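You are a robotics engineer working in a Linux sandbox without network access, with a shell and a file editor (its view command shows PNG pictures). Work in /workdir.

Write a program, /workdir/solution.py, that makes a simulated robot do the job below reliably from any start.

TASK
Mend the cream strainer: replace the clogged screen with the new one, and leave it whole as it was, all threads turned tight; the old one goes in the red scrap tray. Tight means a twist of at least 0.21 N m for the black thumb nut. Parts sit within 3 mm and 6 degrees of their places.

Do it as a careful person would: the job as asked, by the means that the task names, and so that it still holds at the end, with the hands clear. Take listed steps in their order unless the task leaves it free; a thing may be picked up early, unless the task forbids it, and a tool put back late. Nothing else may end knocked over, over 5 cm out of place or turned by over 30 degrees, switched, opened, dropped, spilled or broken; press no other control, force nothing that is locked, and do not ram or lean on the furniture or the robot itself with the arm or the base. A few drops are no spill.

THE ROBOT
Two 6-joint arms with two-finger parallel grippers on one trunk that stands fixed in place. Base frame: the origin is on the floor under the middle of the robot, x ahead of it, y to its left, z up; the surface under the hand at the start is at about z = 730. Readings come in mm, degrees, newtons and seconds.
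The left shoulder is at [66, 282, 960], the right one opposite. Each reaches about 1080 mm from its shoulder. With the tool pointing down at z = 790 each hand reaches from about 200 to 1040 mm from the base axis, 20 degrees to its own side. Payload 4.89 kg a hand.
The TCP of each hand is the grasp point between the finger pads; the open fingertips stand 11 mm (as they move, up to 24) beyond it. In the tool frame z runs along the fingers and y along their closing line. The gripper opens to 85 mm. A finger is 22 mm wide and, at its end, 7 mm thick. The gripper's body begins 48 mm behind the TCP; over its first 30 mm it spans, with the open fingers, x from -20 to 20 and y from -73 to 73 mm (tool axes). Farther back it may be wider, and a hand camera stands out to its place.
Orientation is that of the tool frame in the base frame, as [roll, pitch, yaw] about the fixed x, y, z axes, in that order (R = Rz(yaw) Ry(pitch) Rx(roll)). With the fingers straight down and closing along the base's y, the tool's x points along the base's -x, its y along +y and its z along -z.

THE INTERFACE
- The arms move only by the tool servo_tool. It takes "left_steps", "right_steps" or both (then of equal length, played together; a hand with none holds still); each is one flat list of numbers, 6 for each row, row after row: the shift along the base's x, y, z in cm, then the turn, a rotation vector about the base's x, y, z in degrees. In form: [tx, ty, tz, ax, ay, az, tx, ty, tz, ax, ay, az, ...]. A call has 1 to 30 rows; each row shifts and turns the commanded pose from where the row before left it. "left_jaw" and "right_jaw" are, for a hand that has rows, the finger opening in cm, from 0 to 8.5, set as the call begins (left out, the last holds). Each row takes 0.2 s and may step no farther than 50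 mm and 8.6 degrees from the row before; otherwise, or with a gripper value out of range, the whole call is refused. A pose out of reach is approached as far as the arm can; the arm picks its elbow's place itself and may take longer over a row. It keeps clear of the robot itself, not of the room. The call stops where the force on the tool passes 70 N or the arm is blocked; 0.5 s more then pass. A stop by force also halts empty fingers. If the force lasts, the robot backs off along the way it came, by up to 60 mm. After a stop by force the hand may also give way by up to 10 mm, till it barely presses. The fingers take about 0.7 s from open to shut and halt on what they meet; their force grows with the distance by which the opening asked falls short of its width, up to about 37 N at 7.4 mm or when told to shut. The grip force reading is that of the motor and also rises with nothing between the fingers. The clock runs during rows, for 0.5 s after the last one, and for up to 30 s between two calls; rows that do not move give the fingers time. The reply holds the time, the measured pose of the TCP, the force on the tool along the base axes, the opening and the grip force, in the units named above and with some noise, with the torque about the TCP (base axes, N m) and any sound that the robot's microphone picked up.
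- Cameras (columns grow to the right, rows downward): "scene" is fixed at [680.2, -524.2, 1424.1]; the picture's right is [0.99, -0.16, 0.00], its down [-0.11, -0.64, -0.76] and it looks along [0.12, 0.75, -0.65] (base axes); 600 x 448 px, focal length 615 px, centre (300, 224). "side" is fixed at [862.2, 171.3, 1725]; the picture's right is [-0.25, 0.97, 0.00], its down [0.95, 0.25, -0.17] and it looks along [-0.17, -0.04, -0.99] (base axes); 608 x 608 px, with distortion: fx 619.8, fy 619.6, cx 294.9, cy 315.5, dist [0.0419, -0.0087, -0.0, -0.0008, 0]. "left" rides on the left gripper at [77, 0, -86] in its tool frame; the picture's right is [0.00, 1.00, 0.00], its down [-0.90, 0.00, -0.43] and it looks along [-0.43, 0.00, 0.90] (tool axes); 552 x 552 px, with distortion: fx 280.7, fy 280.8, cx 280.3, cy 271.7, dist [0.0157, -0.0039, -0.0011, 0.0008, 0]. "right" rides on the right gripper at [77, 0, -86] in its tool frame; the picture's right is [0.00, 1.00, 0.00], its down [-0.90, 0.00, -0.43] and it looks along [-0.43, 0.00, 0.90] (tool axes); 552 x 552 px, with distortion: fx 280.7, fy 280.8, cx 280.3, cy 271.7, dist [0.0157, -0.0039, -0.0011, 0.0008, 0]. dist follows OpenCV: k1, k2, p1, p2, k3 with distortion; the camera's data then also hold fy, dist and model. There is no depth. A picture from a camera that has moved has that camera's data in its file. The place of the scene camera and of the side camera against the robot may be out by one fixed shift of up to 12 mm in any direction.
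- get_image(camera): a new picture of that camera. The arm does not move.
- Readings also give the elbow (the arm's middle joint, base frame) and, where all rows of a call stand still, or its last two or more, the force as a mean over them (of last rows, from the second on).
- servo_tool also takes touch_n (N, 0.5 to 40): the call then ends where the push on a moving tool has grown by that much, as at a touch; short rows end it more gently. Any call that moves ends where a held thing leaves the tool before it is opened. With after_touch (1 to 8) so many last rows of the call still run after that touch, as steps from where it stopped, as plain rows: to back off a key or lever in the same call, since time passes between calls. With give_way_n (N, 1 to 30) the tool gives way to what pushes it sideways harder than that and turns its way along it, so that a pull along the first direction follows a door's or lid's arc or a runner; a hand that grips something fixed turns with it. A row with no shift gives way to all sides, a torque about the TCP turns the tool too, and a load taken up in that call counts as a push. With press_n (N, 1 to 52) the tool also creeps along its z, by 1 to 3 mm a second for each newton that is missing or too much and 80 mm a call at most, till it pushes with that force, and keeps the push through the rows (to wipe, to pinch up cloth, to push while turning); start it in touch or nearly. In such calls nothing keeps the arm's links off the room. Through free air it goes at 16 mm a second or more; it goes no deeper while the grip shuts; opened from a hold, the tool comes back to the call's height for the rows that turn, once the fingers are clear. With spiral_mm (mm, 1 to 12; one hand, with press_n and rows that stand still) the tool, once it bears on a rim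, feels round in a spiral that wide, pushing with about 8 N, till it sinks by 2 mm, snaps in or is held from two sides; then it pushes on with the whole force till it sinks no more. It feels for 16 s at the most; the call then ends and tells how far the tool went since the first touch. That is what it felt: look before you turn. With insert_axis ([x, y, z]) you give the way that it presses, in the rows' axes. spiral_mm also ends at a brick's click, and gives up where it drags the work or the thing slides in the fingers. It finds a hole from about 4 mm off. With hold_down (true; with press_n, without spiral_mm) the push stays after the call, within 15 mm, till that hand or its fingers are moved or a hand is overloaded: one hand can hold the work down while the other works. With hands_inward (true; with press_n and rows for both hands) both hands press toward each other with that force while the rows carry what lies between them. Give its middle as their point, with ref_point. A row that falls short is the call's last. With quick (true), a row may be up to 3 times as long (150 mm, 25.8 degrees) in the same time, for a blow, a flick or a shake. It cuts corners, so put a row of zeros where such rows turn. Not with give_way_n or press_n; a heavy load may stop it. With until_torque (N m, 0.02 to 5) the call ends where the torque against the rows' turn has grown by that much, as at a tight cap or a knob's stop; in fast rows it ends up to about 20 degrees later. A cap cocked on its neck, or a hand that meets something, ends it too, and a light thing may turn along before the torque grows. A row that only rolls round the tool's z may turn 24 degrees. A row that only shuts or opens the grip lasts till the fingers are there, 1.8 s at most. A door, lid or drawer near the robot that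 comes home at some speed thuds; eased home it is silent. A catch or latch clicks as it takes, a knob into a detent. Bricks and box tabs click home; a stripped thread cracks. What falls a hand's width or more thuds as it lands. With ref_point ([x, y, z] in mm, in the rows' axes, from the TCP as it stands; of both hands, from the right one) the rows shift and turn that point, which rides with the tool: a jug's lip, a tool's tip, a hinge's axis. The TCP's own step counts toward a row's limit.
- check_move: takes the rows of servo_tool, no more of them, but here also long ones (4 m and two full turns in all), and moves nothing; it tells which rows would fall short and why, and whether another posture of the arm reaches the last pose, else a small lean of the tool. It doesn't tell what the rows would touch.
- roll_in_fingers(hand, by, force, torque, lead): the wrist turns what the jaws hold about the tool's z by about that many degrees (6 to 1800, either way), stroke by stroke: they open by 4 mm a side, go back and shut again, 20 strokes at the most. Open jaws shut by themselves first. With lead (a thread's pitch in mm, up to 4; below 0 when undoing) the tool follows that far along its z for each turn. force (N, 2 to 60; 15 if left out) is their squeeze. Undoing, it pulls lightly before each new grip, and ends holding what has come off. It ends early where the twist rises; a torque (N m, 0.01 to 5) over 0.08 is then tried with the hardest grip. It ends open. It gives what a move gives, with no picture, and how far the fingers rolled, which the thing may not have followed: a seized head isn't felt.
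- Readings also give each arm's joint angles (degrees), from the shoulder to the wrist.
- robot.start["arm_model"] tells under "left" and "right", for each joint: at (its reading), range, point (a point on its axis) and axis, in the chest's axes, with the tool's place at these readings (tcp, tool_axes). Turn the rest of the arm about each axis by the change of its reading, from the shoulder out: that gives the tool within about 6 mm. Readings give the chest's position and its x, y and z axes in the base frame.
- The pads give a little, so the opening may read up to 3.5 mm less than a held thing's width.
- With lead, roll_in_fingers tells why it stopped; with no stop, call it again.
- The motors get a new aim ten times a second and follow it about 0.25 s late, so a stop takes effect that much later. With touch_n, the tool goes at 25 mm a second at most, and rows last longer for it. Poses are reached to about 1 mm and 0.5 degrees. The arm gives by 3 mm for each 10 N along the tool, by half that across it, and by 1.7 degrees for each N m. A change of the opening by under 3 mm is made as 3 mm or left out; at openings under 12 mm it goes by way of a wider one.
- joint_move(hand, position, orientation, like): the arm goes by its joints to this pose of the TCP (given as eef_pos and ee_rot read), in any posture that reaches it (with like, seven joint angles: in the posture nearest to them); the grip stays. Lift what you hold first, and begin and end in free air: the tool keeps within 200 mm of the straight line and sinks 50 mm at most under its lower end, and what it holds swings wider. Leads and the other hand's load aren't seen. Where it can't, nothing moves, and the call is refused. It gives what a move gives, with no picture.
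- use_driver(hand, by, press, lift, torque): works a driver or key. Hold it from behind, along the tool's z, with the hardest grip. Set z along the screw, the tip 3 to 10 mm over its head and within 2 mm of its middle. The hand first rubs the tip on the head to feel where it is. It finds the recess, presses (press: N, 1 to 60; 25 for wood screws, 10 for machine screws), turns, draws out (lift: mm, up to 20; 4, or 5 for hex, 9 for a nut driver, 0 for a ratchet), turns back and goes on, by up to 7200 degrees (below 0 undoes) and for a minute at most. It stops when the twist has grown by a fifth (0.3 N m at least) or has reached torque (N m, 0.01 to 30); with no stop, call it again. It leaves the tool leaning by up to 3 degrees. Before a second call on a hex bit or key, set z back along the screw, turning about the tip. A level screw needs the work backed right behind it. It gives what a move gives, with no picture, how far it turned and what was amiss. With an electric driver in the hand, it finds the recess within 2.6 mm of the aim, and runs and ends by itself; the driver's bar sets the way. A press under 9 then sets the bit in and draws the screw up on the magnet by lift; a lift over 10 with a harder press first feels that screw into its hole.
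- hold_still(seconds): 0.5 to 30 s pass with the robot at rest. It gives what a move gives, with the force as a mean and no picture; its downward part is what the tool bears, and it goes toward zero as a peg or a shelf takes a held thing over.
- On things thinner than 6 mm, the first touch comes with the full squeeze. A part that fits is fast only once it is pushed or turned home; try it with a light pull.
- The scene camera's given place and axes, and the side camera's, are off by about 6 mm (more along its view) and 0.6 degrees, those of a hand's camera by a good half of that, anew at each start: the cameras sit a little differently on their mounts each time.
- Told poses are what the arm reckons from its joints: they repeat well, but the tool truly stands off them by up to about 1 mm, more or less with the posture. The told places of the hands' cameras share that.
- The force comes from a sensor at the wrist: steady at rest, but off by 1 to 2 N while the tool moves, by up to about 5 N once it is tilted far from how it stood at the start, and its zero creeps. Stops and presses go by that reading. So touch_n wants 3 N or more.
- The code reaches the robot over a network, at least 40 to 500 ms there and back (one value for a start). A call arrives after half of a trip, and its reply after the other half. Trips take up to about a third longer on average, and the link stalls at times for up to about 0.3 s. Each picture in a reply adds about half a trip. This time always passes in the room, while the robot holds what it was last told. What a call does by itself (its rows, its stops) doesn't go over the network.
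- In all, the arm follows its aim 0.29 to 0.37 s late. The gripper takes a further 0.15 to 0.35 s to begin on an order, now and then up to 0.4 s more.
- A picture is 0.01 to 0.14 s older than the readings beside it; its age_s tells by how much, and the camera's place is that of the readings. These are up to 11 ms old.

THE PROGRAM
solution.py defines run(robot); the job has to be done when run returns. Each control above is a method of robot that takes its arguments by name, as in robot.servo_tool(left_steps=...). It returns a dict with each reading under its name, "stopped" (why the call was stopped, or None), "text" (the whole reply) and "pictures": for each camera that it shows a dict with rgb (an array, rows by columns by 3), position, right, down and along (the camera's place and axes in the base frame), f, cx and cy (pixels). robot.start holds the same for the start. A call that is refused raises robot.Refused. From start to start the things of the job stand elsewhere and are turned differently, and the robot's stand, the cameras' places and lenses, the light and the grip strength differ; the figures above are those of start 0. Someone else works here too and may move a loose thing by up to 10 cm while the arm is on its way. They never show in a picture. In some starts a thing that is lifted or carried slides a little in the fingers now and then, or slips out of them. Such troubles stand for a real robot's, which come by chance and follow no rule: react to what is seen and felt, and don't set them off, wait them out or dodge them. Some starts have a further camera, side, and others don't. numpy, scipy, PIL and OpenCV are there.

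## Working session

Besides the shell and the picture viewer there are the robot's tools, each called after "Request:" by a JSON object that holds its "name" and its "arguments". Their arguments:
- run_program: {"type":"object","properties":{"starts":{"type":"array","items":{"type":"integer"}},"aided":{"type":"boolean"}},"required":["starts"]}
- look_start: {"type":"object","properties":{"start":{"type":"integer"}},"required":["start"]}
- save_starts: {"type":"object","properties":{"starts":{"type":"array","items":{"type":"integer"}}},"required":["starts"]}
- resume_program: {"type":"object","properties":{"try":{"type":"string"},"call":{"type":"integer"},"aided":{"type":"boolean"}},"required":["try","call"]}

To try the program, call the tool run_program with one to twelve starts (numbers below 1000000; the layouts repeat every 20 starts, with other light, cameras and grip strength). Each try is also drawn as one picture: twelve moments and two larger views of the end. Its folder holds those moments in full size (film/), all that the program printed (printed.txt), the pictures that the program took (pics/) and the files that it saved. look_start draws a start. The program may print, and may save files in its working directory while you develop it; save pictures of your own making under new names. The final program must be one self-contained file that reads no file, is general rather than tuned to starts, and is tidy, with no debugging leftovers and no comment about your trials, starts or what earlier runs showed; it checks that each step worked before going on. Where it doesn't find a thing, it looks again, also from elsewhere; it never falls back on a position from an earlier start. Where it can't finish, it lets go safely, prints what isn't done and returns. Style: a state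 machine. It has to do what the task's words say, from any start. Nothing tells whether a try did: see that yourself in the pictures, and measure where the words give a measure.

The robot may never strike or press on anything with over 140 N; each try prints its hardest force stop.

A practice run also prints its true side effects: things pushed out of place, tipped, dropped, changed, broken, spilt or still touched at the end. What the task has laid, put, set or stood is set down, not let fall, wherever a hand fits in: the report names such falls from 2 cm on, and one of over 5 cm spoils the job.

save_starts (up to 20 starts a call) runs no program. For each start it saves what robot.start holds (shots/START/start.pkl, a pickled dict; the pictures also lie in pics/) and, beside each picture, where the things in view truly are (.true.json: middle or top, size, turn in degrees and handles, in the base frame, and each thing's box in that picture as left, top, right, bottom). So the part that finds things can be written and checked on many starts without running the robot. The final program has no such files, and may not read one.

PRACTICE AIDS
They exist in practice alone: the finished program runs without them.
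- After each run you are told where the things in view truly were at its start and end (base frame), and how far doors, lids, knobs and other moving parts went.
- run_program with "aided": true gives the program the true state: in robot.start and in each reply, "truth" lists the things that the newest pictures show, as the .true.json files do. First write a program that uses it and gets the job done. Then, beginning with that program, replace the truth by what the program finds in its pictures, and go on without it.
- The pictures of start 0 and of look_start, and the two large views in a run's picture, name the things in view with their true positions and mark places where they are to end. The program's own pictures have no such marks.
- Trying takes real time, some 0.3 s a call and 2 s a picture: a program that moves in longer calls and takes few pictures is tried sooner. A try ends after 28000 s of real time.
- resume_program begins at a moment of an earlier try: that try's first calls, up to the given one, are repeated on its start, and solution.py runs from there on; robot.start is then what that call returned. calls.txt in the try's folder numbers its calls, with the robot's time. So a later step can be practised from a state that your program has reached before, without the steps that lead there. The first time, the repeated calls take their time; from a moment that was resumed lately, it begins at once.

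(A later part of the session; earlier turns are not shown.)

```bash
cd /workdir && cat src/00_head.py src/10_geometry.py src/20_parts.py src/25_gripper.py
```

```text
"""Mend the cream strainer: take it apart, scrap the clogged screen, and build it up again with the new one.

The hand cameras find each thing by laying its edges on the pictures. Every contact is made under a
force or torque guard. The job itself is the state machine in class Job, at the end of the file.
Lengths are in mm, angles in degrees, forces in N and torques in N m.
"""
import itertools
import math
from dataclasses import dataclass
from enum import Enum
from functools import cached_property, lru_cache

import cv2
import numpy as np
from scipy import ndimage
from scipy.spatial import ConvexHull
from scipy.spatial.transform import Rotation

# ---------------------------------------------------------------- geometry

UP = np.array([0.0, 0.0, 1.0])
TONES = ("hollow", "black", "white", "brown", "red", "grey")


def unit(v):
    return v / np.linalg.norm(v, axis=-1, keepdims=True)


def rotation(vector):
    """The matrix of a rotation vector in degrees."""
    return cv2.Rodrigues(np.radians(np.asarray(vector, float)))[0]


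def rotation_vector(matrix):
    return Rotation.from_matrix(matrix).as_rotvec(degrees=True)


def angle_between(a, b):
    return math.degrees(math.acos(np.clip(unit(a) @ unit(b), -1, 1)))


def wrap(angle, period=360):
    return (angle + period / 2) % period - period / 2


def heading(vector):
    return math.degrees(math.atan2(vector[1], vector[0]))


def apart(a, b):
    """The level distance between points."""
    return np.linalg.norm(a[..., :2] - b[..., :2], axis=-1)


def ramp(values, low, high):
    return np.clip((values - low) / (high - low), 0, 1)


def box(x, y, z):
    return np.array(list(itertools.product(x, y, z)), float)


class Pose:
    """A rigid placement: axes R (as columns) and origin t in mm."""

    def __init__(self, R=None, t=(0, 0, 0)):
        self.R = np.eye(3) if R is None else R
        self.t = np.array(t, float)

    @classmethod
    def upright(cls, x, y, z, yaw=0):
        return cls(rotation(UP * yaw), (x, y, z))

    def __mul__(self, other):
        return Pose(self.R @ other.R, self(other.t))

    def __call__(self, points):
        return np.asarray(points, float) @ self.R.T + self.t

    def inverse(self):
        return Pose(self.R.T, -self.R.T @ self.t)

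    def shifted(self, by):
        return Pose(self.R, self.t + by)

    def at_height(self, z):
        return Pose(self.R, (self.t[0], self.t[1], z))

    def nudged(self, x, pivot=(0, 0, 0)):
        """Shifted by x[:3] and turned by x[3:] (outer axes) about its own point pivot."""
        turn, point = rotation(x[3:]), self(pivot)
        return Pose(turn @ self.R, point + x[:3] + turn @ (self.t - point))

    @property
    def axis(self):
        return self.R[:, 2]

    @property
    def yaw(self):
        return heading(self.R[:, 0])

    @property
    def tilt(self):
        return angle_between(self.axis, UP)


def circle(radius, x=0.0, y=0.0):
    angles = np.linspace(0, 2 * np.pi, int(np.clip(3 * radius, 16, 48)), endpoint=False)
    return np.c_[x + radius * np.cos(angles), y + radius * np.sin(angles)]


def hull(*outlines):
    points = np.vstack(outlines)
    return points[ConvexHull(points).vertices]


def slab(length, width, corner):
    a, b = length / 2 - corner, width / 2 - corner
    return hull(*(circle(corner, i * a, j * b) for i in (-1, 1) for j in (-1, 1)))


def loop_samples(outline, z, spacing=3.0):
    """Points along a closed outline at height z, and the outline's direction at each."""
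    closed = np.vstack([outline, outline[:1]])
    run = np.r_[0, np.cumsum(np.linalg.norm(np.diff(closed, axis=0), axis=1))]
    stations = np.linspace(0, run[-1], max(16, int(run[-1] / spacing)), endpoint=False)

    def at(s):
        return np.column_stack([np.interp(s % run[-1], run, c) for c in closed.T] + [np.full(len(s), z)])

    return at(stations), unit(at(stations + 1.5) - at(stations - 1.5))


class Solid:
    """A convex outline drawn out along z, with the tones of its wall and ends."""

    def __init__(self, outline, low, high, wall=None, ends=None, rims=(True, True)):
        self.outline, self.low, self.high = outline, low, high
        self.wall, self.ends, self.rims = wall, ends, rims
        sides = unit(np.roll(outline, -1, axis=0) - outline)
        outward = np.c_[sides[:, 1], -sides[:, 0], np.zeros(len(sides))]
        self.normals = np.vstack([outward, UP, -UP])
        self.offsets = np.r_[np.sum(outward[:, :2] * outline, axis=1), high, -low]
        self.corners = np.vstack([np.c_[outline, np.full(len(outline), z)] for z in (low, high)])

    def moved(self, x=0.0, y=0.0, z=0.0):
        return Solid(self.outline + (x, y), self.low + z, self.high + z, self.wall, self.ends, self.rims)

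    def distance(self, points):
        return np.max(points @ self.normals.T - self.offsets, axis=-1)

    def hides(self, points, eye):
        slope = (eye - points) @ self.normals.T + 1e-9
        reach = (self.offsets - 0.25 - points @ self.normals.T) / slope
        enters = np.where(slope < 0, reach, 0).max(axis=1)
        return enters < np.where(slope > 0, reach, 1).min(axis=1)

    def flanks(self, eye):
        """Points on the two lines where the wall turns away from the eye."""
        facing = self.normals[:-2] @ eye > self.offsets[:-2]
        corners = self.outline[facing != np.roll(facing, 1)]
        heights = np.arange(self.low + 1.5, self.high - 1, 3.0)
        return np.array([(*c, z) for c in corners for z in heights]).reshape(-1, 3)

    def toned_spots(self):
        """(point, outward normal, tone) for spots spread over the faces that have a tone."""
        rim, along = loop_samples(self.outline, 0, 8.0)
        middle = rim.mean(axis=0)
        spots = []
        if self.wall:
            count = max(1, round((self.high - self.low) / 14))
            for z in self.low + (np.arange(count) + 0.5) * (self.high - self.low) / count:
                spots += [(p + UP * z, np.cross(d, UP), self.wall) for p, d in zip(rim, along)]
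        if self.ends:
            for z, normal in ((self.low, -UP), (self.high, UP)):
                spots += [(middle + 0.7 * (p - middle) + UP * z, normal, self.ends) for p in rim]
        return spots


class Shape:
    """Solids and flat marks (outline, z), with the origin in the middle of the foot."""

    def __init__(self, solids, marks=()):
        self.solids, self.marks = solids, marks
        loops = [(s.outline, z) for s in solids for z, drawn in zip((s.low, s.high), s.rims) if drawn]
        samples = [loop_samples(*loop) for loop in loops + list(marks)]
        self.points = np.vstack([s[0] for s in samples])
        self.directions = np.vstack([s[1] for s in samples])
        spots = [spot for s in solids for spot in s.toned_spots()]
        self.spots = np.array([s[0] for s in spots]).reshape(-1, 3)
        self.spot_normals = np.array([s[1] for s in spots]).reshape(-1, 3)
        self.spot_tones = np.array([TONES.index(s[2]) for s in spots], int)
        self.corners = np.vstack([s.corners for s in solids])
        self.height = self.corners[:, 2].max()
        self.middle = UP * self.height / 2
        self.radius = np.linalg.norm(self.corners - self.middle, axis=1).max()

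    def distance(self, points):
        return np.min([s.distance(points) for s in self.solids], axis=0)

    def hides(self, points, eye):
        return np.any([s.hides(points, eye) for s in self.solids], axis=0)

    def edges(self, eye, most=1000):
        """The edge points that an eye sees, and the edges' directions."""
        flanks = np.vstack([np.empty((0, 3))] + [s.flanks(eye) for s in self.solids if any(s.rims)])
        every = math.ceil((len(self.points) + len(flanks)) / most)
        points = np.vstack([self.points, flanks])[::every]
        directions = np.vstack([self.directions, np.tile(UP, (len(flanks), 1))])[::every]
        seen = ~self.hides(points, eye)
        return points[seen], directions[seen]

    def toned(self, eye, R):
        """The toned spots that an eye sees, and their tones. A hollow is dark only where it opens upward."""
        facing = np.sum(unit(eye - self.spots) * self.spot_normals, axis=1) > 0.35
        lit = (self.spot_tones == TONES.index("hollow")) & (self.spot_normals @ R[2] < 0.7)
        seen = facing & ~lit & ~self.hides(self.spots, eye)
        return self.spots[seen], self.spot_tones[seen]

    def resting(self, R, xy, level):
        """The pose with these axes that has its middle over xy and its lowest point on a level."""
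        return Pose(R, (*(xy[:2] - (R @ self.middle)[:2]), level - (self.corners @ R[2]).min()))

# ---------------------------------------------------------------- the things

STUD = 58.0            # the studs' distance from the strainer's axis
FLANGE_TOP = 78.0      # heights are above the bench
COVER_TOP = 84.0
DOME_TOP = 112.0
STUD_TOP = 98.0
THREAD_START = 91.0    # the foot of a nut that sits loose on its stud
SCREEN_SEAT = 22.0
SCREEN_TOP = 92.0
TRAY_FLOOR = 4.0
PITCH = 1.25
FLANGE = hull(circle(27), circle(13, -STUD), circle(13, STUD))

NUT = Shape([Solid(circle(8), 0, 25.5, rims=(True, False)), Solid(circle(13.7), 25.5, 36, "black", "black")],
            [(circle(4.25), 36)])
COVER = Shape([Solid(FLANGE, 0, 6), Solid(circle(24), 6, 31.6), Solid(circle(21.6), 31.6, 34, rims=(False, True))],
              [(circle(4.9, x), 6) for x in (-STUD, STUD)])
RETAINER = Shape([Solid(circle(15.2), 0, 8.4, rims=(True, False)),
                  Solid(circle(18.4), 8.4, 10.2, ends="white"), Solid(circle(8), 10.2, 22.4, ends="white")])
NEW_SCREEN = Shape([Solid(circle(18.5), 0, 70, "grey", "hollow")], [(circle(16.85), z) for z in (0, 70)])
OLD_SCREEN = Shape([Solid(circle(18.6), 0, 70, "brown", "brown")], [(circle(16.85), z) for z in (0, 70)])
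TRAY = Shape([Solid(slab(121, 101, 6), 0, TRAY_FLOOR, ends="red", rims=(False, False))]
             + [Solid(slab(124, 3, 1), 0, 30, rims=(False, False)).moved(y=y) for y in (-52.5, 52.5)]
             + [Solid(slab(3, 104, 1), 0, 30, rims=(False, False)).moved(x=x) for x in (-62.5, 62.5)],
             [(slab(128, 108, 9), 30), (slab(122, 102, 6), 30)])
BODY = Shape([Solid(slab(123.6, 83.6, 5), 0, 5, rims=(False, True)), Solid(circle(26), 5, 70, rims=(True, False)),
              Solid(FLANGE, 70, FLANGE_TOP)]
             + [Solid(circle(3.8, x), FLANGE_TOP, STUD_TOP, rims=(True, False)) for x in (-STUD, STUD)])
WHOLE_STRAINER = Shape(BODY.solids[:2] + [Solid(FLANGE, 70, COVER_TOP)]
                       + [solid.moved(z=FLANGE_TOP) for solid in COVER.solids[1:]]
                       + [solid.moved(x=x, z=COVER_TOP) for x in (-STUD, STUD) for solid in NUT.solids],
                       [(circle(4.25, x), COVER_TOP + NUT.height) for x in (-STUD, STUD)])


@dataclass(eq=False)
class Thing:
    name: str
    shape: Shape
    is_round: bool = False
    rests: tuple = (0,)        # the tilts at which it can rest on a flat surface
    pose: Pose = None          # None while its place isn't known
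    bar: float = 0.45          # the agreement at which a picture counts as showing it in its place

    @property
    def middle(self):
        return self.pose(self.shape.middle)

    @property
    def corners(self):
        return self.pose(self.shape.corners)

    def gaps(self, points):
        """How far points are from it; below zero for those inside. Those far off aren't worked out."""
        gaps = np.linalg.norm(points - self.middle, axis=1) - self.shape.radius + 20
        near = gaps < 45
        gaps[near] = self.shape.distance(self.pose.inverse()(points[near]))
        return gaps

    def orientations(self):
        """The axes it can rest with, in steps that move its outline by a few mm."""
        step = math.degrees(7 / self.shape.radius)
        for tilt in self.rests:
            span = 360 if tilt % 180 else step if self.is_round else 180
            for yaw in np.arange(0, span, step):
                yield rotation(UP * yaw) @ rotation((tilt, 0, 0))


@dataclass(eq=False)
class Part(Thing):
    seat: tuple = (0, 0, 0)    # its foot when fitted, in the strainer's axes
    entry: float = 0.0         # its foot's height as it first meets the strainer
    hold: float = 0.0          # the TCP's height over its foot when it is gripped upright
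    width: float = 0.0         # ... and its width there
    waists: tuple = ()         # (height over its foot, width) of the places to grip it by when fallen
    reversible: bool = False   # whether either end may be its foot


def thumb_nut(name, x):
    return Part(name, NUT, True, (0, 77, 180), seat=(x, 0, COVER_TOP), entry=STUD_TOP,
                hold=40, width=28, waists=((30.5, 28), (9, 16)))


def screen(name, shape):
    return Part(name, shape, True, (0, 90), seat=(0, 0, SCREEN_SEAT), entry=FLANGE_TOP,
                hold=81.5, width=37, waists=((48, 37), (22, 37)), reversible=True)

# ---------------------------------------------------------------- the gripper

def pointing_down(yaw, lean=0):
    """Tool axes with the fingers down. At yaw 0 the camera is on the robot's side; a lean raises it."""
    return rotation(UP * yaw) @ np.diag([-1.0, 1.0, -1.0]) @ rotation((0, lean, 0))


def tool_yaw(pose):
    return heading(pose.R[:, 1]) - 90


def way_out(tool):
    """The steepest direction in which the open fingers leave what lies between them."""
    return unit(UP - tool.R[2, 1] * tool.R[:, 1])


def fingertip(opening):
    """How far the fingertips stand beyond the TCP."""
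    return float(np.interp(opening, (0, 15, 28, 37, 48, 60, 72, 85), (24, 24.3, 23.6, 22.8, 21.3, 18.9, 15.6, 11)))


def wide_for(width):
    """The opening with which the fingers pass over a width."""
    return min(width + 11, 85)


def gripper_blocks(opening):
    """Convex blocks (their corners, tool axes) that enclose the pads, their links and the palm."""
    tip, gap = fingertip(opening), opening / 2
    blocks = [box((-21, 21), (-45, 45), (-62, -48))]
    for side in (-1, 1):
        blocks.append(box((-11, 11), (side * gap, side * (gap + 8)), (tip - 38, tip)))
        blocks.append(box((-8, 8), (side * (gap + 6), side * (gap + 16)), (tip - 38, tip - 7)))
        blocks.append(np.hstack([box((-20, 20), (side * (gap + 1), side * (gap + 32)), (tip - 37,)),
                                 box((-20, 20), (side * 3, side * (gap / 2 + 54)), (-60,))]).reshape(8, 3))
    return blocks


def lattice(block, spacing=7.0):
    """Points that fill a block, whose corners are in the order that box gives them."""
    grid = block.reshape(2, 2, 2, 3)
    counts = [math.ceil(np.linalg.norm(np.diff(grid, axis=i), axis=3).max() / spacing) + 1 for i in range(3)]
    weights = [np.linspace((1, 0), (0, 1), count) for count in counts]
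    return np.einsum("ai,bj,ck,ijkx->abcx", *weights, grid).reshape(-1, 3)


@lru_cache
def gripper_points(opening):
    """Points spread through the gripper, its camera and the wrist (tool axes)."""
    housings = [box((45, 98), (-14, 14), (-114, -78)), box((-54, -40), (-20, 20), (-118, -82))]
    wrist = [(*xy, z) for xy in circle(45)[::2] for z in range(-80, -290, -15)]
    return np.vstack([lattice(block) for block in gripper_blocks(opening) + housings] + [wrist])
```

```bash
cd /workdir && cat src/30_vision.py src/35_bench.py
```

```text
# ---------------------------------------------------------------- vision

FAINTEST_EDGE, CLEAR_EDGE = 0.008, 0.03     # change of shade per pixel
EDGE_DIRECTIONS = 8
NEAR_SPANS = (3, 2, 1.5, 1.5)               # how far, in pixels, each round of a fit looks for edges
MIDDLE_SPANS = (5, 4) + NEAR_SPANS
FAR_SPANS = (8, 7, 6) + MIDDLE_SPANS


def told_camera(picture):
    axes = np.column_stack([picture[key] for key in ("right", "down", "along")])
    return Pose(Rotation.from_matrix(axes).as_matrix(), picture["position"])


class View:
    """An undistorted picture of a hand's camera, with the tool's pose as it was taken."""

    def __init__(self, picture, tool, mount, opening, bench_colour=None):
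        self.tool, self.mount = tool, mount
        self.focal = np.array([picture["f"], picture.get("fy", picture["f"])])
        self.centre = np.array([picture["cx"], picture["cy"]])
        matrix = np.array([[self.focal[0], 0, self.centre[0]], [0, self.focal[1], self.centre[1]], [0, 0, 1]])
        raw = np.asarray(picture["rgb"], np.float32)
        self.size = np.array(raw.shape[1::-1])
        maps = cv2.initUndistortRectifyMap(matrix, np.array(picture.get("dist", np.zeros(5)), float), None, matrix,
                                           tuple(int(n) for n in self.size), cv2.CV_32FC1)
        self.rgb = cv2.remap(raw, *maps, cv2.INTER_CUBIC, borderMode=cv2.BORDER_REPLICATE).clip(0, 255)
        self.open = np.zeros(raw.shape[:2], np.uint8)
        self.open[6:-6, 6:-6] = 1
        for block in gripper_blocks(opening):
            self.paint(self.open, tool(block), 0)
        if bench_colour is None:
            bench_colour = np.median(self.rgb[self.size[1] // 4:][self.open[self.size[1] // 4:] > 0], axis=0)
        self.bench_colour = bench_colour
        self.shade = cv2.GaussianBlur(np.sqrt((self.rgb + 10) / (bench_colour + 10)).astype(np.float32), (0, 0), 0.7)

    @property
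    def camera(self):
        return self.tool * self.mount

    def pixels(self, points):
        """Where points given in the camera's axes fall in the picture."""
        return points[..., :2] / np.maximum(points[..., 2:], 1) * self.focal + self.centre - 0.5

    def project(self, points):
        return self.pixels(self.camera.inverse()(points))

    def on_level(self, pixels, z):
        """Where the rays of pixels meet a height."""
        camera = self.camera
        rays = np.c_[(pixels + 0.5 - self.centre) / self.focal, np.ones(len(pixels))] @ camera.R.T
        return camera.t + rays * (z - camera.t[2]) / np.minimum(rays[:, 2:], -0.01)

    def paint(self, mask, corners, value, border=3):
        """Fill the part of a mask that a convex body covers."""
        outline = cv2.convexHull(self.project(corners).round().astype(np.int32))
        cv2.fillConvexPoly(mask, outline, value)
        cv2.polylines(mask, [outline], True, value, border)

    def cells(self, pixels):
        """Rows and columns of pixels; those outside fall on the closed border."""
        cells = np.clip(np.rint(pixels).astype(int), 0, self.size - 1)
        return cells[..., 1], cells[..., 0]

    def shows(self, points, others=()):
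        """Which points (camera's axes) are hidden neither by the gripper nor by the other things."""
        shown, camera = self.open[self.cells(self.pixels(points))] > 0, self.camera
        for other in others:
            own_axes = other.pose.inverse() * camera
            shown &= ~other.shape.hides(own_axes(points), own_axes.t)
        return shown

    def sample(self, image, pixels):
        grid = pixels.astype(np.float32)
        return cv2.remap(image, grid[..., 0], grid[..., 1], cv2.INTER_CUBIC, borderMode=cv2.BORDER_REPLICATE)

    def edge_normals(self, seen_from, points, directions):
        """Pixels and unit normals of a shape's edges; seen_from is its pose in the camera's axes."""
        pixels = self.pixels(seen_from(points))
        along = unit(self.pixels(seen_from(points + directions)) - pixels + 1e-9)
        return pixels, np.c_[-along[:, 1], along[:, 0]]

    def nearest_edges(self, pixels, normals, span):
        """For each pixel the offset along its normal to the likeliest edge, and how distinct that is."""
        steps = np.arange(-span - 1, span + 1.01, 0.5)
        line = pixels[:, None] + steps[None, :, None] * normals[:, None]
        sideways = np.c_[normals[:, 1], -normals[:, 0]][:, None]
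        profile = sum(self.sample(self.shade, line + k * sideways) for k in (-1, 0, 1)) / 3
        slope = np.sqrt(np.mean((profile[:, 2:] - profile[:, :-2]) ** 2, axis=2))
        before, here, after = slope[:, :-2], slope[:, 1:-1], slope[:, 2:]
        peaks = (here >= before) & (here > after) & (here > FAINTEST_EDGE)
        merit = peaks * np.sqrt(here) * np.exp(-0.7 * (steps[2:-2] / span) ** 2)
        best = np.arange(len(pixels)), merit.argmax(axis=1)
        a, b, c = before[best], here[best], after[best]
        offsets = steps[2:-2][best[1]] + peaks[best] * 0.25 * (a - c) / np.minimum(a - 2 * b + c, -1e-9)
        return offsets, peaks[best] * np.minimum(b / CLEAR_EDGE, 1)

    @cached_property
    def edge_maps(self):
        """For each direction of the normal, how distinct an edge lies at or beside each pixel."""
        dx, dy = (cv2.Sobel(self.shade, cv2.CV_32F, i, 1 - i, scale=1 / 8) for i in (1, 0))
        slopes = [np.sqrt(np.mean((dx * math.cos(a) + dy * math.sin(a)) ** 2, axis=2))
                  for a in np.arange(EDGE_DIRECTIONS) * np.pi / EDGE_DIRECTIONS]
        maps = [ramp(slope - 1.5 * slopes[i - EDGE_DIRECTIONS // 2], FAINTEST_EDGE / 2, CLEAR_EDGE * 0.7)
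                for i, slope in enumerate(slopes)]
        return np.array([cv2.dilate(m, np.ones((3, 3), np.uint8)) for m in maps])

    @cached_property
    def tone_maps(self):
        """For each of TONES, how well each pixel has it."""
        colour = cv2.GaussianBlur(self.shade, (0, 0), 1.0) ** 2
        light = colour.mean(axis=2)
        reddish, yellowish = colour[..., 0] / colour[..., 1], colour[..., 1] / colour[..., 2]
        grey = ramp(np.maximum(np.abs(np.log(reddish)), np.abs(np.log(yellowish))), 0.3, 0.15)
        red = ramp(reddish / yellowish, 1.15, 1.35) * ramp(reddish, 1.25, 1.45)
        brown = ramp(reddish, 1.0, 1.1) * ramp(yellowish, 1.05, 1.2)
        return np.array([ramp(light, 0.6, 0.35), grey * ramp(light, 0.9, 0.65), grey * ramp(light, 0.4, 0.8),
                         brown, red, grey])

    @cached_property
    def plain(self):
        """The pixels that look like bare bench."""
        smooth = cv2.GaussianBlur(self.shade.mean(axis=2), (0, 0), 1.0)
        slope = np.hypot(*(cv2.Sobel(smooth, cv2.CV_32F, i, 1 - i, scale=1 / 8) for i in (1, 0)))
        return ((slope < 0.012) & (smooth > 0.55) & (self.tone_maps[TONES.index("grey")] > 0.7)).astype(np.uint8)


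def adjust(shape, views, seen_from, spread, spans, others=()):
    """Lay a shape's edges on those of the pictures.

    seen_from(x, view) is the shape's pose in that view's camera axes for the unknowns x, which are
    expected to be zero give or take spread. Returns x.
    """
    spread = np.asarray(spread, float)
    x, free = np.zeros(len(spread)), np.flatnonzero(spread)
    for span in spans:
        slopes, misses, strengths = [], [], []
        for view in views:
            pose = seen_from(x, view)
            points, directions = shape.edges(pose.inverse().t)
            shown = view.shows(pose(points), others)
            if shown.sum() < 8:
                continue
            points = points[shown]
            pixels, normals = view.edge_normals(pose, points, directions[shown])
            miss, strength = view.nearest_edges(pixels, normals, span)
            moved = [view.pixels(seen_from(x + 0.01 * np.eye(len(x))[i], view)(points)) for i in free]
            slopes.append(np.column_stack([100 * np.sum((m - pixels) * normals, axis=1) for m in moved]))
            misses.append(miss)
            strengths.append(strength)
        if not slopes:
            break
        slope, miss, strength = np.vstack(slopes), np.concatenate(misses), np.concatenate(strengths)
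        step = np.zeros(len(free))
        for _ in range(4):
            weight = strength / (1 + ((miss - slope @ step) / (span / 3)) ** 2) / (span / 2) ** 2
            normal = (slope.T * weight) @ slope + np.diag(spread[free] ** -2)
            step = np.linalg.solve(normal, (slope.T * weight) @ miss - x[free] / spread[free] ** 2)
        x[free] += step
    return x


def refine(shape, pose, views, spread, spans, others=()):
    """The pose near the given one that fits the pictures best."""
    def seen_from(x, view):
        return view.camera.inverse() * pose.nudged(x, shape.middle)

    return pose.nudged(adjust(shape, views, seen_from, spread, spans, others), shape.middle)


def agreement(shape, pose, views, others=()):
    """From 0 to 1, how well the pictures show the shape's edges and tones at this pose."""
    edges, tones, total = [], [], 0
    for view in views:
        seen_from = view.camera.inverse() * pose
        eye = seen_from.inverse().t
        points, directions = shape.edges(eye)
        total += len(points) / len(views)
        shown = view.shows(seen_from(points), others)
        if shown.any():
            pixels, normals = view.edge_normals(seen_from, points[shown], directions[shown])
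            miss, strength = view.nearest_edges(pixels, normals, 2)
            aligned = view.edge_maps[(direction_bins(normals), *view.cells(pixels))]
            edges += list((strength * np.minimum(aligned * 3, 1)) ** 0.5 * ramp(np.abs(miss), 1.5, 0.7))
        spots, wanted = shape.toned(eye, pose.R)
        shown = view.shows(seen_from(spots), others)
        tones += list(view.tone_maps[(wanted[shown], *view.cells(view.pixels(seen_from(spots[shown]))))])
    found = sum(edges) / max(len(edges), 0.4 * total * min(len(views), 3), 1)
    return found * min(1, 0.2 + np.mean(tones)) if tones else found


def ranked(shape, poses, views, others):
    """(agreement, pose) for each of the poses, best first."""
    return sorted(((agreement(shape, pose, views, others), pose) for pose in poses), key=lambda fit: -fit[0])


def direction_bins(normals):
    return np.rint(np.arctan2(normals[:, 1], normals[:, 0]) / np.pi * EDGE_DIRECTIONS).astype(int) % EDGE_DIRECTIONS


def stand_outs(shape, view, orientations, level, near, radius, covered=()):
    """(merit, pose) of the best-looking poses on a level, by a sweep over one picture."""
    usable = view.open.copy()
    for corners in covered:
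        view.paint(usable, corners, 0, 1)
    edge_maps = np.array([m - 0.6 * cv2.blur(m, (21, 21)) for m in view.edge_maps]) * usable
    tone_maps, to_camera, found = view.tone_maps * usable, view.camera.inverse(), []
    tile = np.mgrid[0:60:2.5, 0:60:2.5].reshape(2, -1).T

    def mean_at(maps, layers, points, shifts):
        cells = view.cells(view.pixels(points[None] + shifts[:, None]))
        return maps[(layers, *cells)].sum(axis=1) / np.maximum(usable[cells].sum(axis=1), 0.7 * len(points))

    for R in orientations:
        height = shape.resting(R, np.zeros(2), level)(shape.middle)[2]
        for corner in np.mgrid[0:view.size[0]:60, 0:view.size[1]:60].reshape(2, -1).T:
            places = view.on_level(corner + tile, height)
            places = places[(apart(places, near) < radius) & (view.open[view.cells(corner + tile)] > 0)]
            if not len(places):
                continue
            seen_from = to_camera * shape.resting(R, places.mean(axis=0), level)
            eye, shifts = seen_from.inverse().t, (places - places.mean(axis=0)) @ to_camera.R.T
            spots, tones = shape.toned(eye, R)
            toned = mean_at(tone_maps, tones, seen_from(spots), shifts) if len(spots) else np.ones(len(places))
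            likely = toned > 0.45
            if not likely.any():
                continue
            points, directions = shape.edges(eye, 130)
            bins = direction_bins(view.edge_normals(seen_from, points, directions)[1])
            merit = mean_at(edge_maps, bins, seen_from(points), shifts[likely]) * (0.2 + toned[likely])
            found.append((merit.max(), shape.resting(R, places[likely][merit.argmax()], level)))
    return found


def alike(shape, a, b):
    """Whether two poses are about the same, as far as pictures tell."""
    return np.linalg.norm(a(shape.middle) - b(shape.middle)) < 8 and angle_between(a.axis, b.axis) < 25


class Bench:
    """The bench's bare area. Whatever else stands on it is an obstacle that leans away as it rises."""

    CELL, HALF = 3.0, 170

    def __init__(self, views, strainer, known):
        self.z = strainer.t[2]
        self.corner = strainer.t[:2] - self.CELL * self.HALF
        cells = np.moveaxis(np.mgrid[0:2 * self.HALF, 0:2 * self.HALF], 0, -1)
        self.grid = np.dstack([self.corner + self.CELL * cells, np.full(cells.shape[:2], self.z)])
        bare = self.distance_to(known) < 15
        for view in views:
            passable = view.plain.copy()
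            for thing in known:
                for solid in thing.shape.solids:
                    view.paint(passable, thing.pose(solid.corners), 1, 15)
            seen = view.cells(view.project(self.grid))
            areas = ndimage.label(cv2.morphologyEx((passable & view.open)[seen], cv2.MORPH_OPEN, self.disc(15)))[0]
            bare |= (areas > 0) & (areas == areas[self.HALF, self.HALF]) & (view.plain[seen] > 0)
        bare = cv2.morphologyEx(bare.astype(np.uint8), cv2.MORPH_CLOSE, self.disc(7))
        self.room = self.CELL * (ndimage.distance_transform_edt(bare) - ndimage.distance_transform_edt(1 - bare))

    @staticmethod
    def disc(cells):
        return cv2.getStructuringElement(cv2.MORPH_ELLIPSE, (cells, cells))

    def cells(self, points):
        return np.clip(np.rint((points[..., :2] - self.corner) / self.CELL).astype(int), 0, 2 * self.HALF - 1)

    def distance_to(self, things):
        """For each cell, how far it is from the nearest of these things, seen from above."""
        free = np.ones(self.grid.shape[:2], np.uint8)
        for thing in things:
            cv2.fillConvexPoly(free, cv2.convexHull(self.cells(thing.corners)[:, ::-1].astype(np.int32)), 0)
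        return self.CELL * ndimage.distance_transform_edt(free)

    def margin(self, points, room=None):
        """How far points lie inside the bare area, or the values of another map at them."""
        cells = self.cells(points)
        return (self.room if room is None else room)[cells[..., 0], cells[..., 1]]

    def distance(self, points):
        return self.margin(points) + 0.6 * np.maximum(points[..., 2] - self.z - 15, 0)
```

```bash
cd /workdir && cat src/40_hand.py src/60_handling.py
```

```text
# ---------------------------------------------------------------- the hands

STILL = np.zeros(6)
MOST_TWIST = 150       # of the tool's yaw against the direction from the arm's base
ROLL_LIMIT = 155       # of the last joint, in strokes


class Setback(Exception):
    """A step didn't work. lost is the thing whose place is no longer known, if any."""

    def __init__(self, what, lost=None):
        super().__init__(what)
        self.lost = lost


class Hand:
    """One arm with its gripper and camera, and the part that it holds."""

    def __init__(self, robot, side):
        self.robot, self.side, self.reading = robot, side, robot.start
        model = robot.start["arm_model"][side]
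        self.base = np.add(robot.start["chest position"], model["point"][0])
        self.roll_sense = -np.sign(np.dot(model["axis"][-1], model["tool_axes"][2]))
        self.rest = Pose(pointing_down(0), self.base + (390, 0, 90))
        self.told_mount = self.mount = self.pose.inverse() * told_camera(robot.start["pictures"][side])
        self.bench_colour = None
        self.strainer = None       # the strainer's pose as this arm reckons it
        self.load = None
        self.held_width = None
        self.in_hand = None        # the load's pose in the tool's axes

    def read(self, name):
        return self.reading[f"{self.side}_{name}"]

    @property
    def pose(self):
        return Pose(Rotation.from_euler("xyz", self.read("ee_rot"), degrees=True).as_matrix(), self.read("eef_pos"))

    @property
    def opening(self):
        return self.read("opening")

    def twist(self, pose):
        return wrap(tool_yaw(pose) - heading(pose.t - self.base))

    def wrist(self, pose):
        """How far the wrist's first joint is out from the arm's base, and above it, at this pose."""
        centre = pose((0, 0, -242)) - self.base
        aside = math.degrees(math.asin(134 / max(np.hypot(*centre[:2]), 134))) * np.sign(self.base[1])
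        outward = rotation(UP * (heading(centre) + aside))[:, 0]
        return np.array([centre @ outward, centre[2]]) - 100 * unit(np.array([-pose.axis[2], pose.axis @ outward]))

    def spare_reach(self, pose):
        return 805 - np.linalg.norm(self.wrist(pose))

    def reaches(self, point, height):
        return self.spare_reach(Pose(pointing_down(0), (*point[:2], height))) > 0

    def within_reach(self, pose):
        while self.spare_reach(pose) < 0:
            pose = pose.shifted(10 * unit(self.base - pose.t))
        return pose

    def play(self, rows, jaw=None, **guard):
        """Run rows (mm and degrees). Returns whether the guard ended them."""
        settings = dict(guard) if jaw is None else {**guard, f"{self.side}_jaw": jaw / 10}
        for first in range(0, len(rows), 30):
            steps = np.array(rows[first:first + 30]) * (0.1, 0.1, 0.1, 1, 1, 1)
            self.reading = self.robot.servo_tool(**{f"{self.side}_steps": steps.ravel().tolist()}, **settings)
            stopped = self.reading["stopped"]
            if self.load:
                self.follow_load(slipped="left the tool" in (stopped or ""))
            if stopped and guard and "asked" in stopped:
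                return True
            if stopped:
                raise Setback(stopped)
        return False

    def follow_load(self, slipped):
        part = self.load
        part.pose = self.pose * self.in_hand
        if slipped or self.opening < self.held_width - 4:
            self.load = None
            raise Setback(f"the {part.name} slipped out of the fingers", part)

    def move(self, target, step=40, jaw=None, **guard):
        """Go straight to a pose, turning the way that the wrist allows. Returns whether the guard ended it."""
        start = self.pose
        swing = (self.twist(target) - self.twist(start)
                 + wrap(heading(target.t - self.base) - heading(start.t - self.base)))
        lean = rotation_vector(rotation(-UP * swing) @ target.R @ start.R.T)
        turn_step = 4 if self.load else 8
        count = math.ceil(max(np.linalg.norm(target.t - start.t) / step,
                              math.hypot(swing, np.linalg.norm(lean)) / turn_step, 1))
        axes = [rotation(UP * swing * i / count) @ rotation(lean * i / count) for i in range(count + 1)]
        rows = [np.r_[(target.t - start.t) / count, rotation_vector(b @ a.T)] for a, b in zip(axes, axes[1:])]
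        if self.play(rows if guard else rows + [STILL], jaw, **guard):
            return True
        if np.linalg.norm(target.t - self.pose.t) > 8:
            raise Setback(f"the {self.side} hand fell short of its aim")
        return False

    def error(self, target):
        return np.r_[target.t - self.pose.t, rotation_vector(target.R @ self.pose.R.T)]

    def settle(self, target):
        """Go to a pose and take out what is left of the error."""
        if np.abs(self.error(target)).max() > 1.5:
            self.move(target, 15)
        for _ in range(2):
            if np.abs(self.error(target)).max() > 0.45:
                self.play([0.6 * self.error(target), STILL])

    def feel(self, shift, step=1.5, force=5):
        """Shift until something resists. Returns whether something did."""
        count = math.ceil(np.linalg.norm(shift) / step)
        return self.play([np.r_[shift / count, 0, 0, 0]] * count, touch_n=force)

    def spin(self, angle, step=22, **guard):
        """Roll about the tool's axis, anticlockwise seen from above. Returns whether the guard ended it."""
        count = max(1, math.ceil(abs(angle) / step))
        return self.play([np.r_[0, 0, 0, -self.pose.axis * angle / count]] * count, **guard)

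    def wind_up(self, sense):
        """Roll back as far as the wrist goes, ready for a stroke in this sense."""
        self.spin(-sense * ROLL_LIMIT - self.roll_sense * self.read("joint angles")[-1])

    def grip(self, part, width):
        """Shut the fingers on a part that lies between them."""
        self.play([STILL], jaw=max(width - 12, 0))
        if not width - 4 < self.opening < width + 3:
            self.play([STILL], jaw=wide_for(max(width, self.opening)))
            raise Setback(f"the fingers didn't close on the {part.name}", part)
        in_hand = self.pose.inverse() * part.pose
        if width == part.width and part.pose.tilt < 6:
            in_hand.t[1] = 0
        self.load, self.held_width, self.in_hand = part, self.opening, in_hand

    def release(self):
        self.load = None
        self.play([STILL], jaw=wide_for(self.held_width))

    def look(self, past_load=True):
        picture = self.robot.get_image(camera=self.side)["pictures"][self.side]
        tool = told_camera(picture) * self.told_mount.inverse()
        view = View(picture, tool, self.mount, self.opening, self.bench_colour)
        self.bench_colour = view.bench_colour
        if self.load and past_load:
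            view.paint(view.open, self.load.corners, 0, 13)
        return view

    def sight_load(self, others):
        """Look at the load, and allow for its having slid down in the fingers."""
        part, view = self.load, self.look(past_load=False)
        held = view.tool * self.in_hand
        fits = [refine(part.shape, held.shifted(-UP * slide), [view], (0.3, 0.3, 1, 0.2, 0.2, 0.5), NEAR_SPANS, others)
                for slide in range(0, 15, 2)]
        score, fit = ranked(part.shape, fits, [view], others)[0]
        if score < 0.7 * part.bar:
            raise Setback(f"the {part.name} has shifted in the fingers")
        if held.t[2] - fit.t[2] > 1.5:
            self.in_hand = view.tool.inverse() * held.at_height(fit.t[2])
            part.pose = self.pose * self.in_hand

# ---------------------------------------------------------------- handling things

NUDGES = ((0, 0), (1.2, 0), (-1.2, 0), (0, 1.2), (0, -1.2), (2.4, 0), (-2.4, 0))      # tool axes
BITES = (14, 7, 2.5)   # how far the fingertips go past the middle of a fallen part
LEANS = range(-45, 46, 15)
MOST_LEAN = 50
LOWEST_WRIST = 175     # over the bench
CLASH = 200            # the cost of a pose at which the hand would touch something
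DETOUR = 60            # ... and of a grasp from which a fallen part has to be laid elsewhere first
MOST_STROKES = 14
STROKE = 2 * ROLL_LIMIT
STROKE_LEAD = PITCH * STROKE / 360
SEATING_TORQUE = 0.1
TIGHT_TORQUE = 0.235   # borne at rest; 0.21 counts as tight
MOST_TORQUE = 0.7


class Handler(Workplace):
    """Taking, carrying, setting down, fitting and screwing."""

    def __init__(self, robot):
        super().__init__(robot)
        self.blocked = []          # tool poses on the way to which the hand met something

    def crowding(self, tool, width, part):
        """A cost for how close the hand comes to other things when lowered to this pose and open for a width."""
        hand = self.hand
        points = tool(gripper_points(wide_for(round(width))))
        if (abs(hand.twist(tool)) > MOST_TWIST or hand.spare_reach(tool) < 0 or points[:, 2].min() < self.z + 0.5
                or hand.base[2] + hand.wrist(tool)[1] < self.z + LOWEST_WRIST):
            return math.inf
        points = np.vstack([points + UP * rise for rise in (0, 30, 60)])
        low = points[points[:, 2] < self.z + 150]
        gaps = np.min([other.gaps(low) for other in self.others(part)], axis=0)
        clashes = (gaps.min(initial=9) < 1) + sum(np.linalg.norm(tool.t - old.t) < 15
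                                                   and np.linalg.norm(rotation_vector(tool.R @ old.R.T)) < 25
                                                   for old in self.blocked)
        nearness = np.exp(-gaps / 5).sum() + 0.2 * np.exp(-np.maximum(self.bench.distance(points), -10) / 10).sum()
        return CLASH * clashes + nearness + 0.01 * abs(hand.twist(tool) - hand.twist(hand.pose))

    def roomiest(self, choices, part):
        """Of (tool pose, width, further cost), the pose and width that cost least."""
        costs = [self.crowding(tool, width, part) + further for tool, width, further in choices]
        if not np.isfinite(min(costs, default=math.inf)):
            raise Setback(f"the {self.hand.side} hand has no way to the {part.name}'s place")
        return choices[int(np.argmin(costs))][:2]

    def top_grasps(self, part):
        """(tool pose, width, cost) for the grasps on a part that stands upright."""
        yaws = np.arange(0, 360, 15) if part.is_round else part.pose.yaw + np.array([0, 180])
        return [(Pose(pointing_down(yaw), part.pose(UP * part.hold)), part.width, 0) for yaw in yaws]

    def side_grasps(self, part):
        """(tool pose, width, cost) for the grasps on a fallen part: round a waist or over its ends, at any lean."""
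        pose, grasps = part.pose, []
        floor = max(part.corners[:, 2].min(), self.z) + 2
        spans = [(pose(UP * height), pose.R @ rotation(UP * turn)[:, 0], width)
                 for height, width in part.waists for turn in range(0, 360, 15)]
        spans += [(part.middle, sense * pose.axis, part.shape.height) for sense in (1, -1)]
        for (point, across, width), lean in itertools.product(spans, LEANS):
            if abs(across[2]) > 0.55:
                continue
            along = rotation(across * lean) @ unit(across[2] * across - UP)
            R = np.column_stack([np.cross(across, along), across, along])
            lowest = point[2] - 11 * abs(R[2, 0]) - (wide_for(width) / 2 + 8) * abs(across[2])
            for bite in {min(depth, (lowest - floor) / -along[2]) for depth in BITES}:
                tool = Pose(R, point + along * (bite - fingertip(width)))
                if bite > 1.5 and part.gaps(tool(gripper_points(round(width)))).min() > -1:
                    grasps.append((tool, width, 30 * abs(across[2]) + 40 / bite + 0.02 * abs(lean)))
        return grasps

    @staticmethod
    def righting_lean(part, tool):
        """The lean at which the hand, gripping a part from this pose, would hold it upright."""
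        x, _, z = tool.R.T @ part.pose.axis
        return wrap(math.degrees(math.atan2(x, -z)), 180 if part.reversible else 360)

    def rights(self, part, tool):
        """Whether this grasp lets the hand stand a fallen part up, or turn it a long way toward that."""
        crosswise = abs(tool.R[:, 1] @ part.pose.axis) < 0.3
        return crosswise and abs(self.righting_lean(part, tool)) - MOST_LEAN < max(11, part.pose.tilt - 88)

    def reach_down(self, part, target, step):
        """Go down to a pose, feeling for anything in the way."""
        if self.hand.move(target, step, touch_n=5):
            self.blocked.append(target)
            raise Setback(f"the fingers met something on their way to the {part.name}", part)

    def approach(self, part, grasp, width):
        """Bring the open fingers round a part, checking its place on the way down."""
        hand, relative = self.hand, part.pose.inverse() * grasp
        back = way_out(grasp)
        over = back * (part.corners[:, 2].max() + 8 - grasp(gripper_points(wide_for(width)))[:, 2].min()) / back[2]
        self.travel(grasp.shifted(over), wide_for(width))
        if hand.pose.t[2] > (grasp.t + over)[2] + 30:
            self.confirm(part)
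        self.reach_down(part, (part.pose * relative).shifted(over), 5)
        self.confirm(part)
        if apart(hand.pose.t, (part.pose * relative).t + over) > 2:
            hand.move((part.pose * relative).shifted(over))
        self.reach_down(part, part.pose * relative, 4)
        self.confirm(part)
        hand.settle(part.pose * relative)

    def take(self, part, to_right=False):
        """Grip a part and lift it free; if to_right, in a grip that stands it up, where there is room for one."""
        hand, fallen = self.hand, part.pose.tilt > 6
        grasps = [(tool, width, cost + DETOUR * (to_right and not self.rights(part, tool)))
                  for tool, width, cost in (self.side_grasps(part) if fallen else self.top_grasps(part))]
        tool, width = self.roomiest(grasps, part)
        self.approach(part, tool, width)
        if part in self.nuts and apart(part.pose.t, self.seat(part).t) < 5 and self.on_strainer(part):
            self.unscrew(part)
        else:
            hand.grip(part, width)
        rise = max(self.z + part.entry - part.pose.t[2], 0) if fallen or self.on_strainer(part) else 0
        if hand.feel(way_out(tool) * (rise + 6), 4, 12):
            hand.release()
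            self.blocked.append(tool)
            raise Setback(f"the {part.name} is stuck", part)

    def hand_for(self, *places):
        """A hand that reaches all of these places, else one that reaches the first."""
        for wanted in (places, places[:1]):
            for hand in self.hands:
                if all(hand.reaches(place, self.z + CARRY) for place in wanted):
                    return hand
        return min(self.hands, key=lambda hand: apart(hand.base, places[0]))

    def fetch(self, part, destination, upright=True):
        """Get a part into a hand that reaches its destination, standing it up first if need be."""
        for _ in range(6):
            self.use(self.hand_for(part.middle, destination))
            arrives = self.hand is self.hand_for(destination) or self.hand.reaches(destination, self.z + CARRY)
            if arrives and upright and part.pose.tilt > 6:
                self.stand_up(part)
                continue
            self.take(part)
            if arrives:
                return
            self.park()
        raise Setback(f"the {part.name} couldn't be got into a fit grip", part)

    def free_spots(self, part, count):
        """Places on the bench for a part, best first: roomy, near the strainer and in both hands' reach."""
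        radius, spots = 0.8 * part.shape.radius, []
        room = np.minimum(self.bench.room, self.bench.distance_to(self.others(part)))[::3, ::3].ravel()
        places = self.bench.grid[::3, ::3].reshape(-1, 3)
        merit = np.minimum(room - radius, 45) - 0.1 * apart(places, self.body.middle)
        for index in np.argsort(-merit):
            place = places[index]
            if (room[index] > radius and all(apart(place, other) > 40 for other in spots + [b.t for b in self.blocked])
                    and all(hand.reaches(place, self.z + CARRY) for hand in self.hands)):
                spots.append(place)
                if len(spots) == count:
                    break
        return spots

    def placing(self, places, level, R=None, outlook=lambda pose: 0):
        """The roomiest tool pose that rests the load at one of the places, with any heading.

        R gives the load's axes, if they are to change. outlook is a further cost of the load's pose.
        """
        hand, part, choices = self.hand, self.hand.load, []
        if R is None:
            R = rotation(UP * part.pose.yaw) if part.pose.tilt < 6 else part.pose.R
        for (rank, place), turn in itertools.product(enumerate(places), range(0, 360, 20)):
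            pose = part.shape.resting(rotation(UP * turn) @ R, place, level)
            tool = pose * hand.in_hand.inverse()
            tool = tool.shifted(UP * max(level + 1 - tool(gripper_points(round(hand.held_width)))[:, 2].min(), 0))
            cost = 2 * rank + 50 * math.exp(-self.leeway(part, pose) / 10) + outlook(pose)
            choices.append((tool, hand.held_width, cost))
        return self.roomiest(choices, part)[0]

    def leeway(self, part, pose):
        """How far a part at this pose would be from other things and from the end of the bare bench."""
        corners = pose(part.shape.corners)
        return min(self.bench.margin(corners).min(), *(other.gaps(corners).min() for other in self.others(part)))

    def lower(self, target):
        """Lower the load until it rests, and let go."""
        hand, part = self.hand, self.hand.load
        if not hand.move(target.shifted(UP * 5), 5, touch_n=5) and not hand.feel(-UP * 15):
            raise Setback(f"the {part.name} found nothing to rest on")
        if hand.pose.t[2] > target.t[2] + 15:
            self.blocked.append(target)
            raise Setback(f"the {part.name} met something on its way down")
        hand.release()
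        part.pose = target * hand.in_hand

    def park(self, count=3, **wishes):
        """Set the load down on one of so many free spots of the bench."""
        part = self.hand.load
        target = self.placing(self.free_spots(part, count), self.z, **wishes)
        self.travel(target)
        self.lower(target)

    def look_again(self, part):
        """See how a part has come to rest."""
        place = part.middle
        pose = self.pick_out(part, self.look_round(place, LOW), place, 60)
        if pose is None:
            raise Setback(f"the {part.name} didn't stay where it was put", part)
        part.pose = pose

    def stand_up(self, part):
        """Bring a fallen part a step nearer to standing: tip it up, or else lay it where there is room to."""
        hand = self.hand
        righting = [(part.pose.inverse() * tool, width, cost) for tool, width, cost in self.side_grasps(part)
                    if self.rights(part, tool) and abs(tool.R[2, 1]) < 0.14 and cost < 10]
        self.take(part, to_right=True)

        def outlook(pose):
            return min([CLASH] + [self.crowding(pose * grasp, width, part) + cost for grasp, width, cost in righting])

        if self.rights(part, hand.pose):
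            lean = np.clip(self.righting_lean(part, hand.pose), -MOST_LEAN, MOST_LEAN)
            self.park(10, R=pointing_down(0, lean) @ hand.in_hand.R)
            self.look_again(part)
        else:
            self.park(8, outlook=outlook)

    def over_seat(self, part):
        """Carry the load to above its seat."""
        hand, seat = self.hand, self.seat(part)
        turns = range(0, 360, 15) if part.is_round else (0, 180)
        tools = [seat.nudged((0, 0, 0, 0, 0, turn)) * hand.in_hand.inverse() for turn in turns]
        if not part.is_round and abs(hand.twist(tools[0])) < MOST_TWIST:
            tools = tools[:1]
        self.travel(self.roomiest([(tool, part.width, 0) for tool in tools], part)[0])

    def insert(self, part, home):
        """Lower the load into or onto its seat until its foot is at the height home."""
        hand, seat = self.hand, self.seat(part)
        yaw = part.pose.yaw if part.is_round else seat.yaw + 180 * round(wrap(part.pose.yaw - seat.yaw) / 180)
        ready = Pose.upright(*seat.t[:2], self.z + part.entry + 5, yaw)
        hand.move(ready.shifted(UP * 5) * hand.in_hand.inverse(), 10)
        for nudge in NUDGES:
            hand.sight_load(self.others())
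            hand.settle(ready.shifted(hand.pose.R @ (*nudge, 0)) * hand.in_hand.inverse())
            start = hand.pose
            touched = hand.feel(-UP * (part.entry + 13 - home), 2.5 if part.entry - home > 30 else 1.5)
            if touched and part.pose.t[2] < self.z + home + 4:
                return
            hand.move(start, 5)
        raise Setback(f"the {part.name} won't go home")

    def fit(self, part):
        """Fetch a part, put it in its place in the strainer and see that it is there."""
        self.fetch(part, self.seat(part).t)
        self.over_seat(part)
        self.insert(part, part.seat[2])
        self.hand.release()
        part.pose = Pose.upright(*self.seat(part).t, part.pose.yaw)
        self.confirm(part)

    def regrip(self, nut, sense):
        """Take a nut on its stud afresh, with the wrist ready for a stroke."""
        hand, seat = self.hand, self.seat(nut)
        height = np.clip(nut.pose.t[2], seat.t[2], self.z + THREAD_START)
        if hand.load:
            hand.release()
        hand.wind_up(sense)
        nut.pose = seat.at_height(height)
        target = Pose(pointing_down(tool_yaw(hand.pose)), nut.pose(UP * nut.hold))
        if np.linalg.norm(target.t - hand.pose.t) > 0.9 or angle_between(target.axis, hand.pose.axis) > 0.9:
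            hand.move(target)
        hand.grip(nut, nut.width)

    def holds_fast(self):
        """Whether the gripped nut resists a light pull. If it doesn't, the pull has lifted it."""
        return self.hand.feel(UP * 11, 1, 6)

    def unscrew(self, nut):
        """Undo a nut until a light pull lifts it."""
        for _ in range(MOST_STROKES):
            self.regrip(nut, 1)
            risen = nut.pose.shifted(UP * STROKE_LEAD)
            self.hand.spin(STROKE)
            if not self.holds_fast():
                return
            nut.pose = risen
        self.hand.release()
        raise Setback(f"the {nut.name} won't come off", nut)

    def screw_on(self, nut):
        """Start a nut on its thread and run it down until it meets the cover."""
        hand = self.hand
        self.fetch(nut, self.seat(nut).t)
        self.over_seat(nut)
        hand.wind_up(-1)
        self.insert(nut, THREAD_START)
        threaded = False
        for count in range(MOST_STROKES):
            sunk = nut.pose.shifted(-UP * STROKE_LEAD)
            if not threaded:
                hand.play([np.r_[-UP * 1.5, 0, 0, 0]])
            if hand.spin(-STROKE, until_torque=SEATING_TORQUE) and count > 3:
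                hand.release()
                nut.pose = self.seat(nut)
                return
            threaded = threaded or self.holds_fast()
            if threaded:
                nut.pose = sunk
            elif count > 1 or not hand.feel(-UP * 18):
                raise Setback(f"the {nut.name} didn't take its thread")
            self.regrip(nut, -1)
        hand.release()
        raise Setback(f"the {nut.name} doesn't come down on the cover", nut)

    def tighten(self, nut):
        """Turn a nut slowly until, twice running, it goes on bearing the torque."""
        hand, borne = self.hand, 0
        self.approach(nut, Pose(pointing_down(0), nut.pose(UP * nut.hold)), nut.width)
        for _ in range(MOST_STROKES):
            hand.wind_up(-1)
            unloaded = hand.read("moment")[2]
            hand.grip(nut, nut.width)
            limited = hand.spin(-30, 1.5, until_torque=MOST_TORQUE)
            torque = MOST_TORQUE if limited else hand.read("moment")[2] - unloaded
            if torque < SEATING_TORQUE:
                hand.spin(-200, until_torque=SEATING_TORQUE)
            hand.release()
            nut.pose = self.seat(nut)
            borne = borne + 1 if torque > TIGHT_TORQUE else 0
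            if borne == 2:
                return
        raise Setback(f"the {nut.name} won't turn tight", nut)
```

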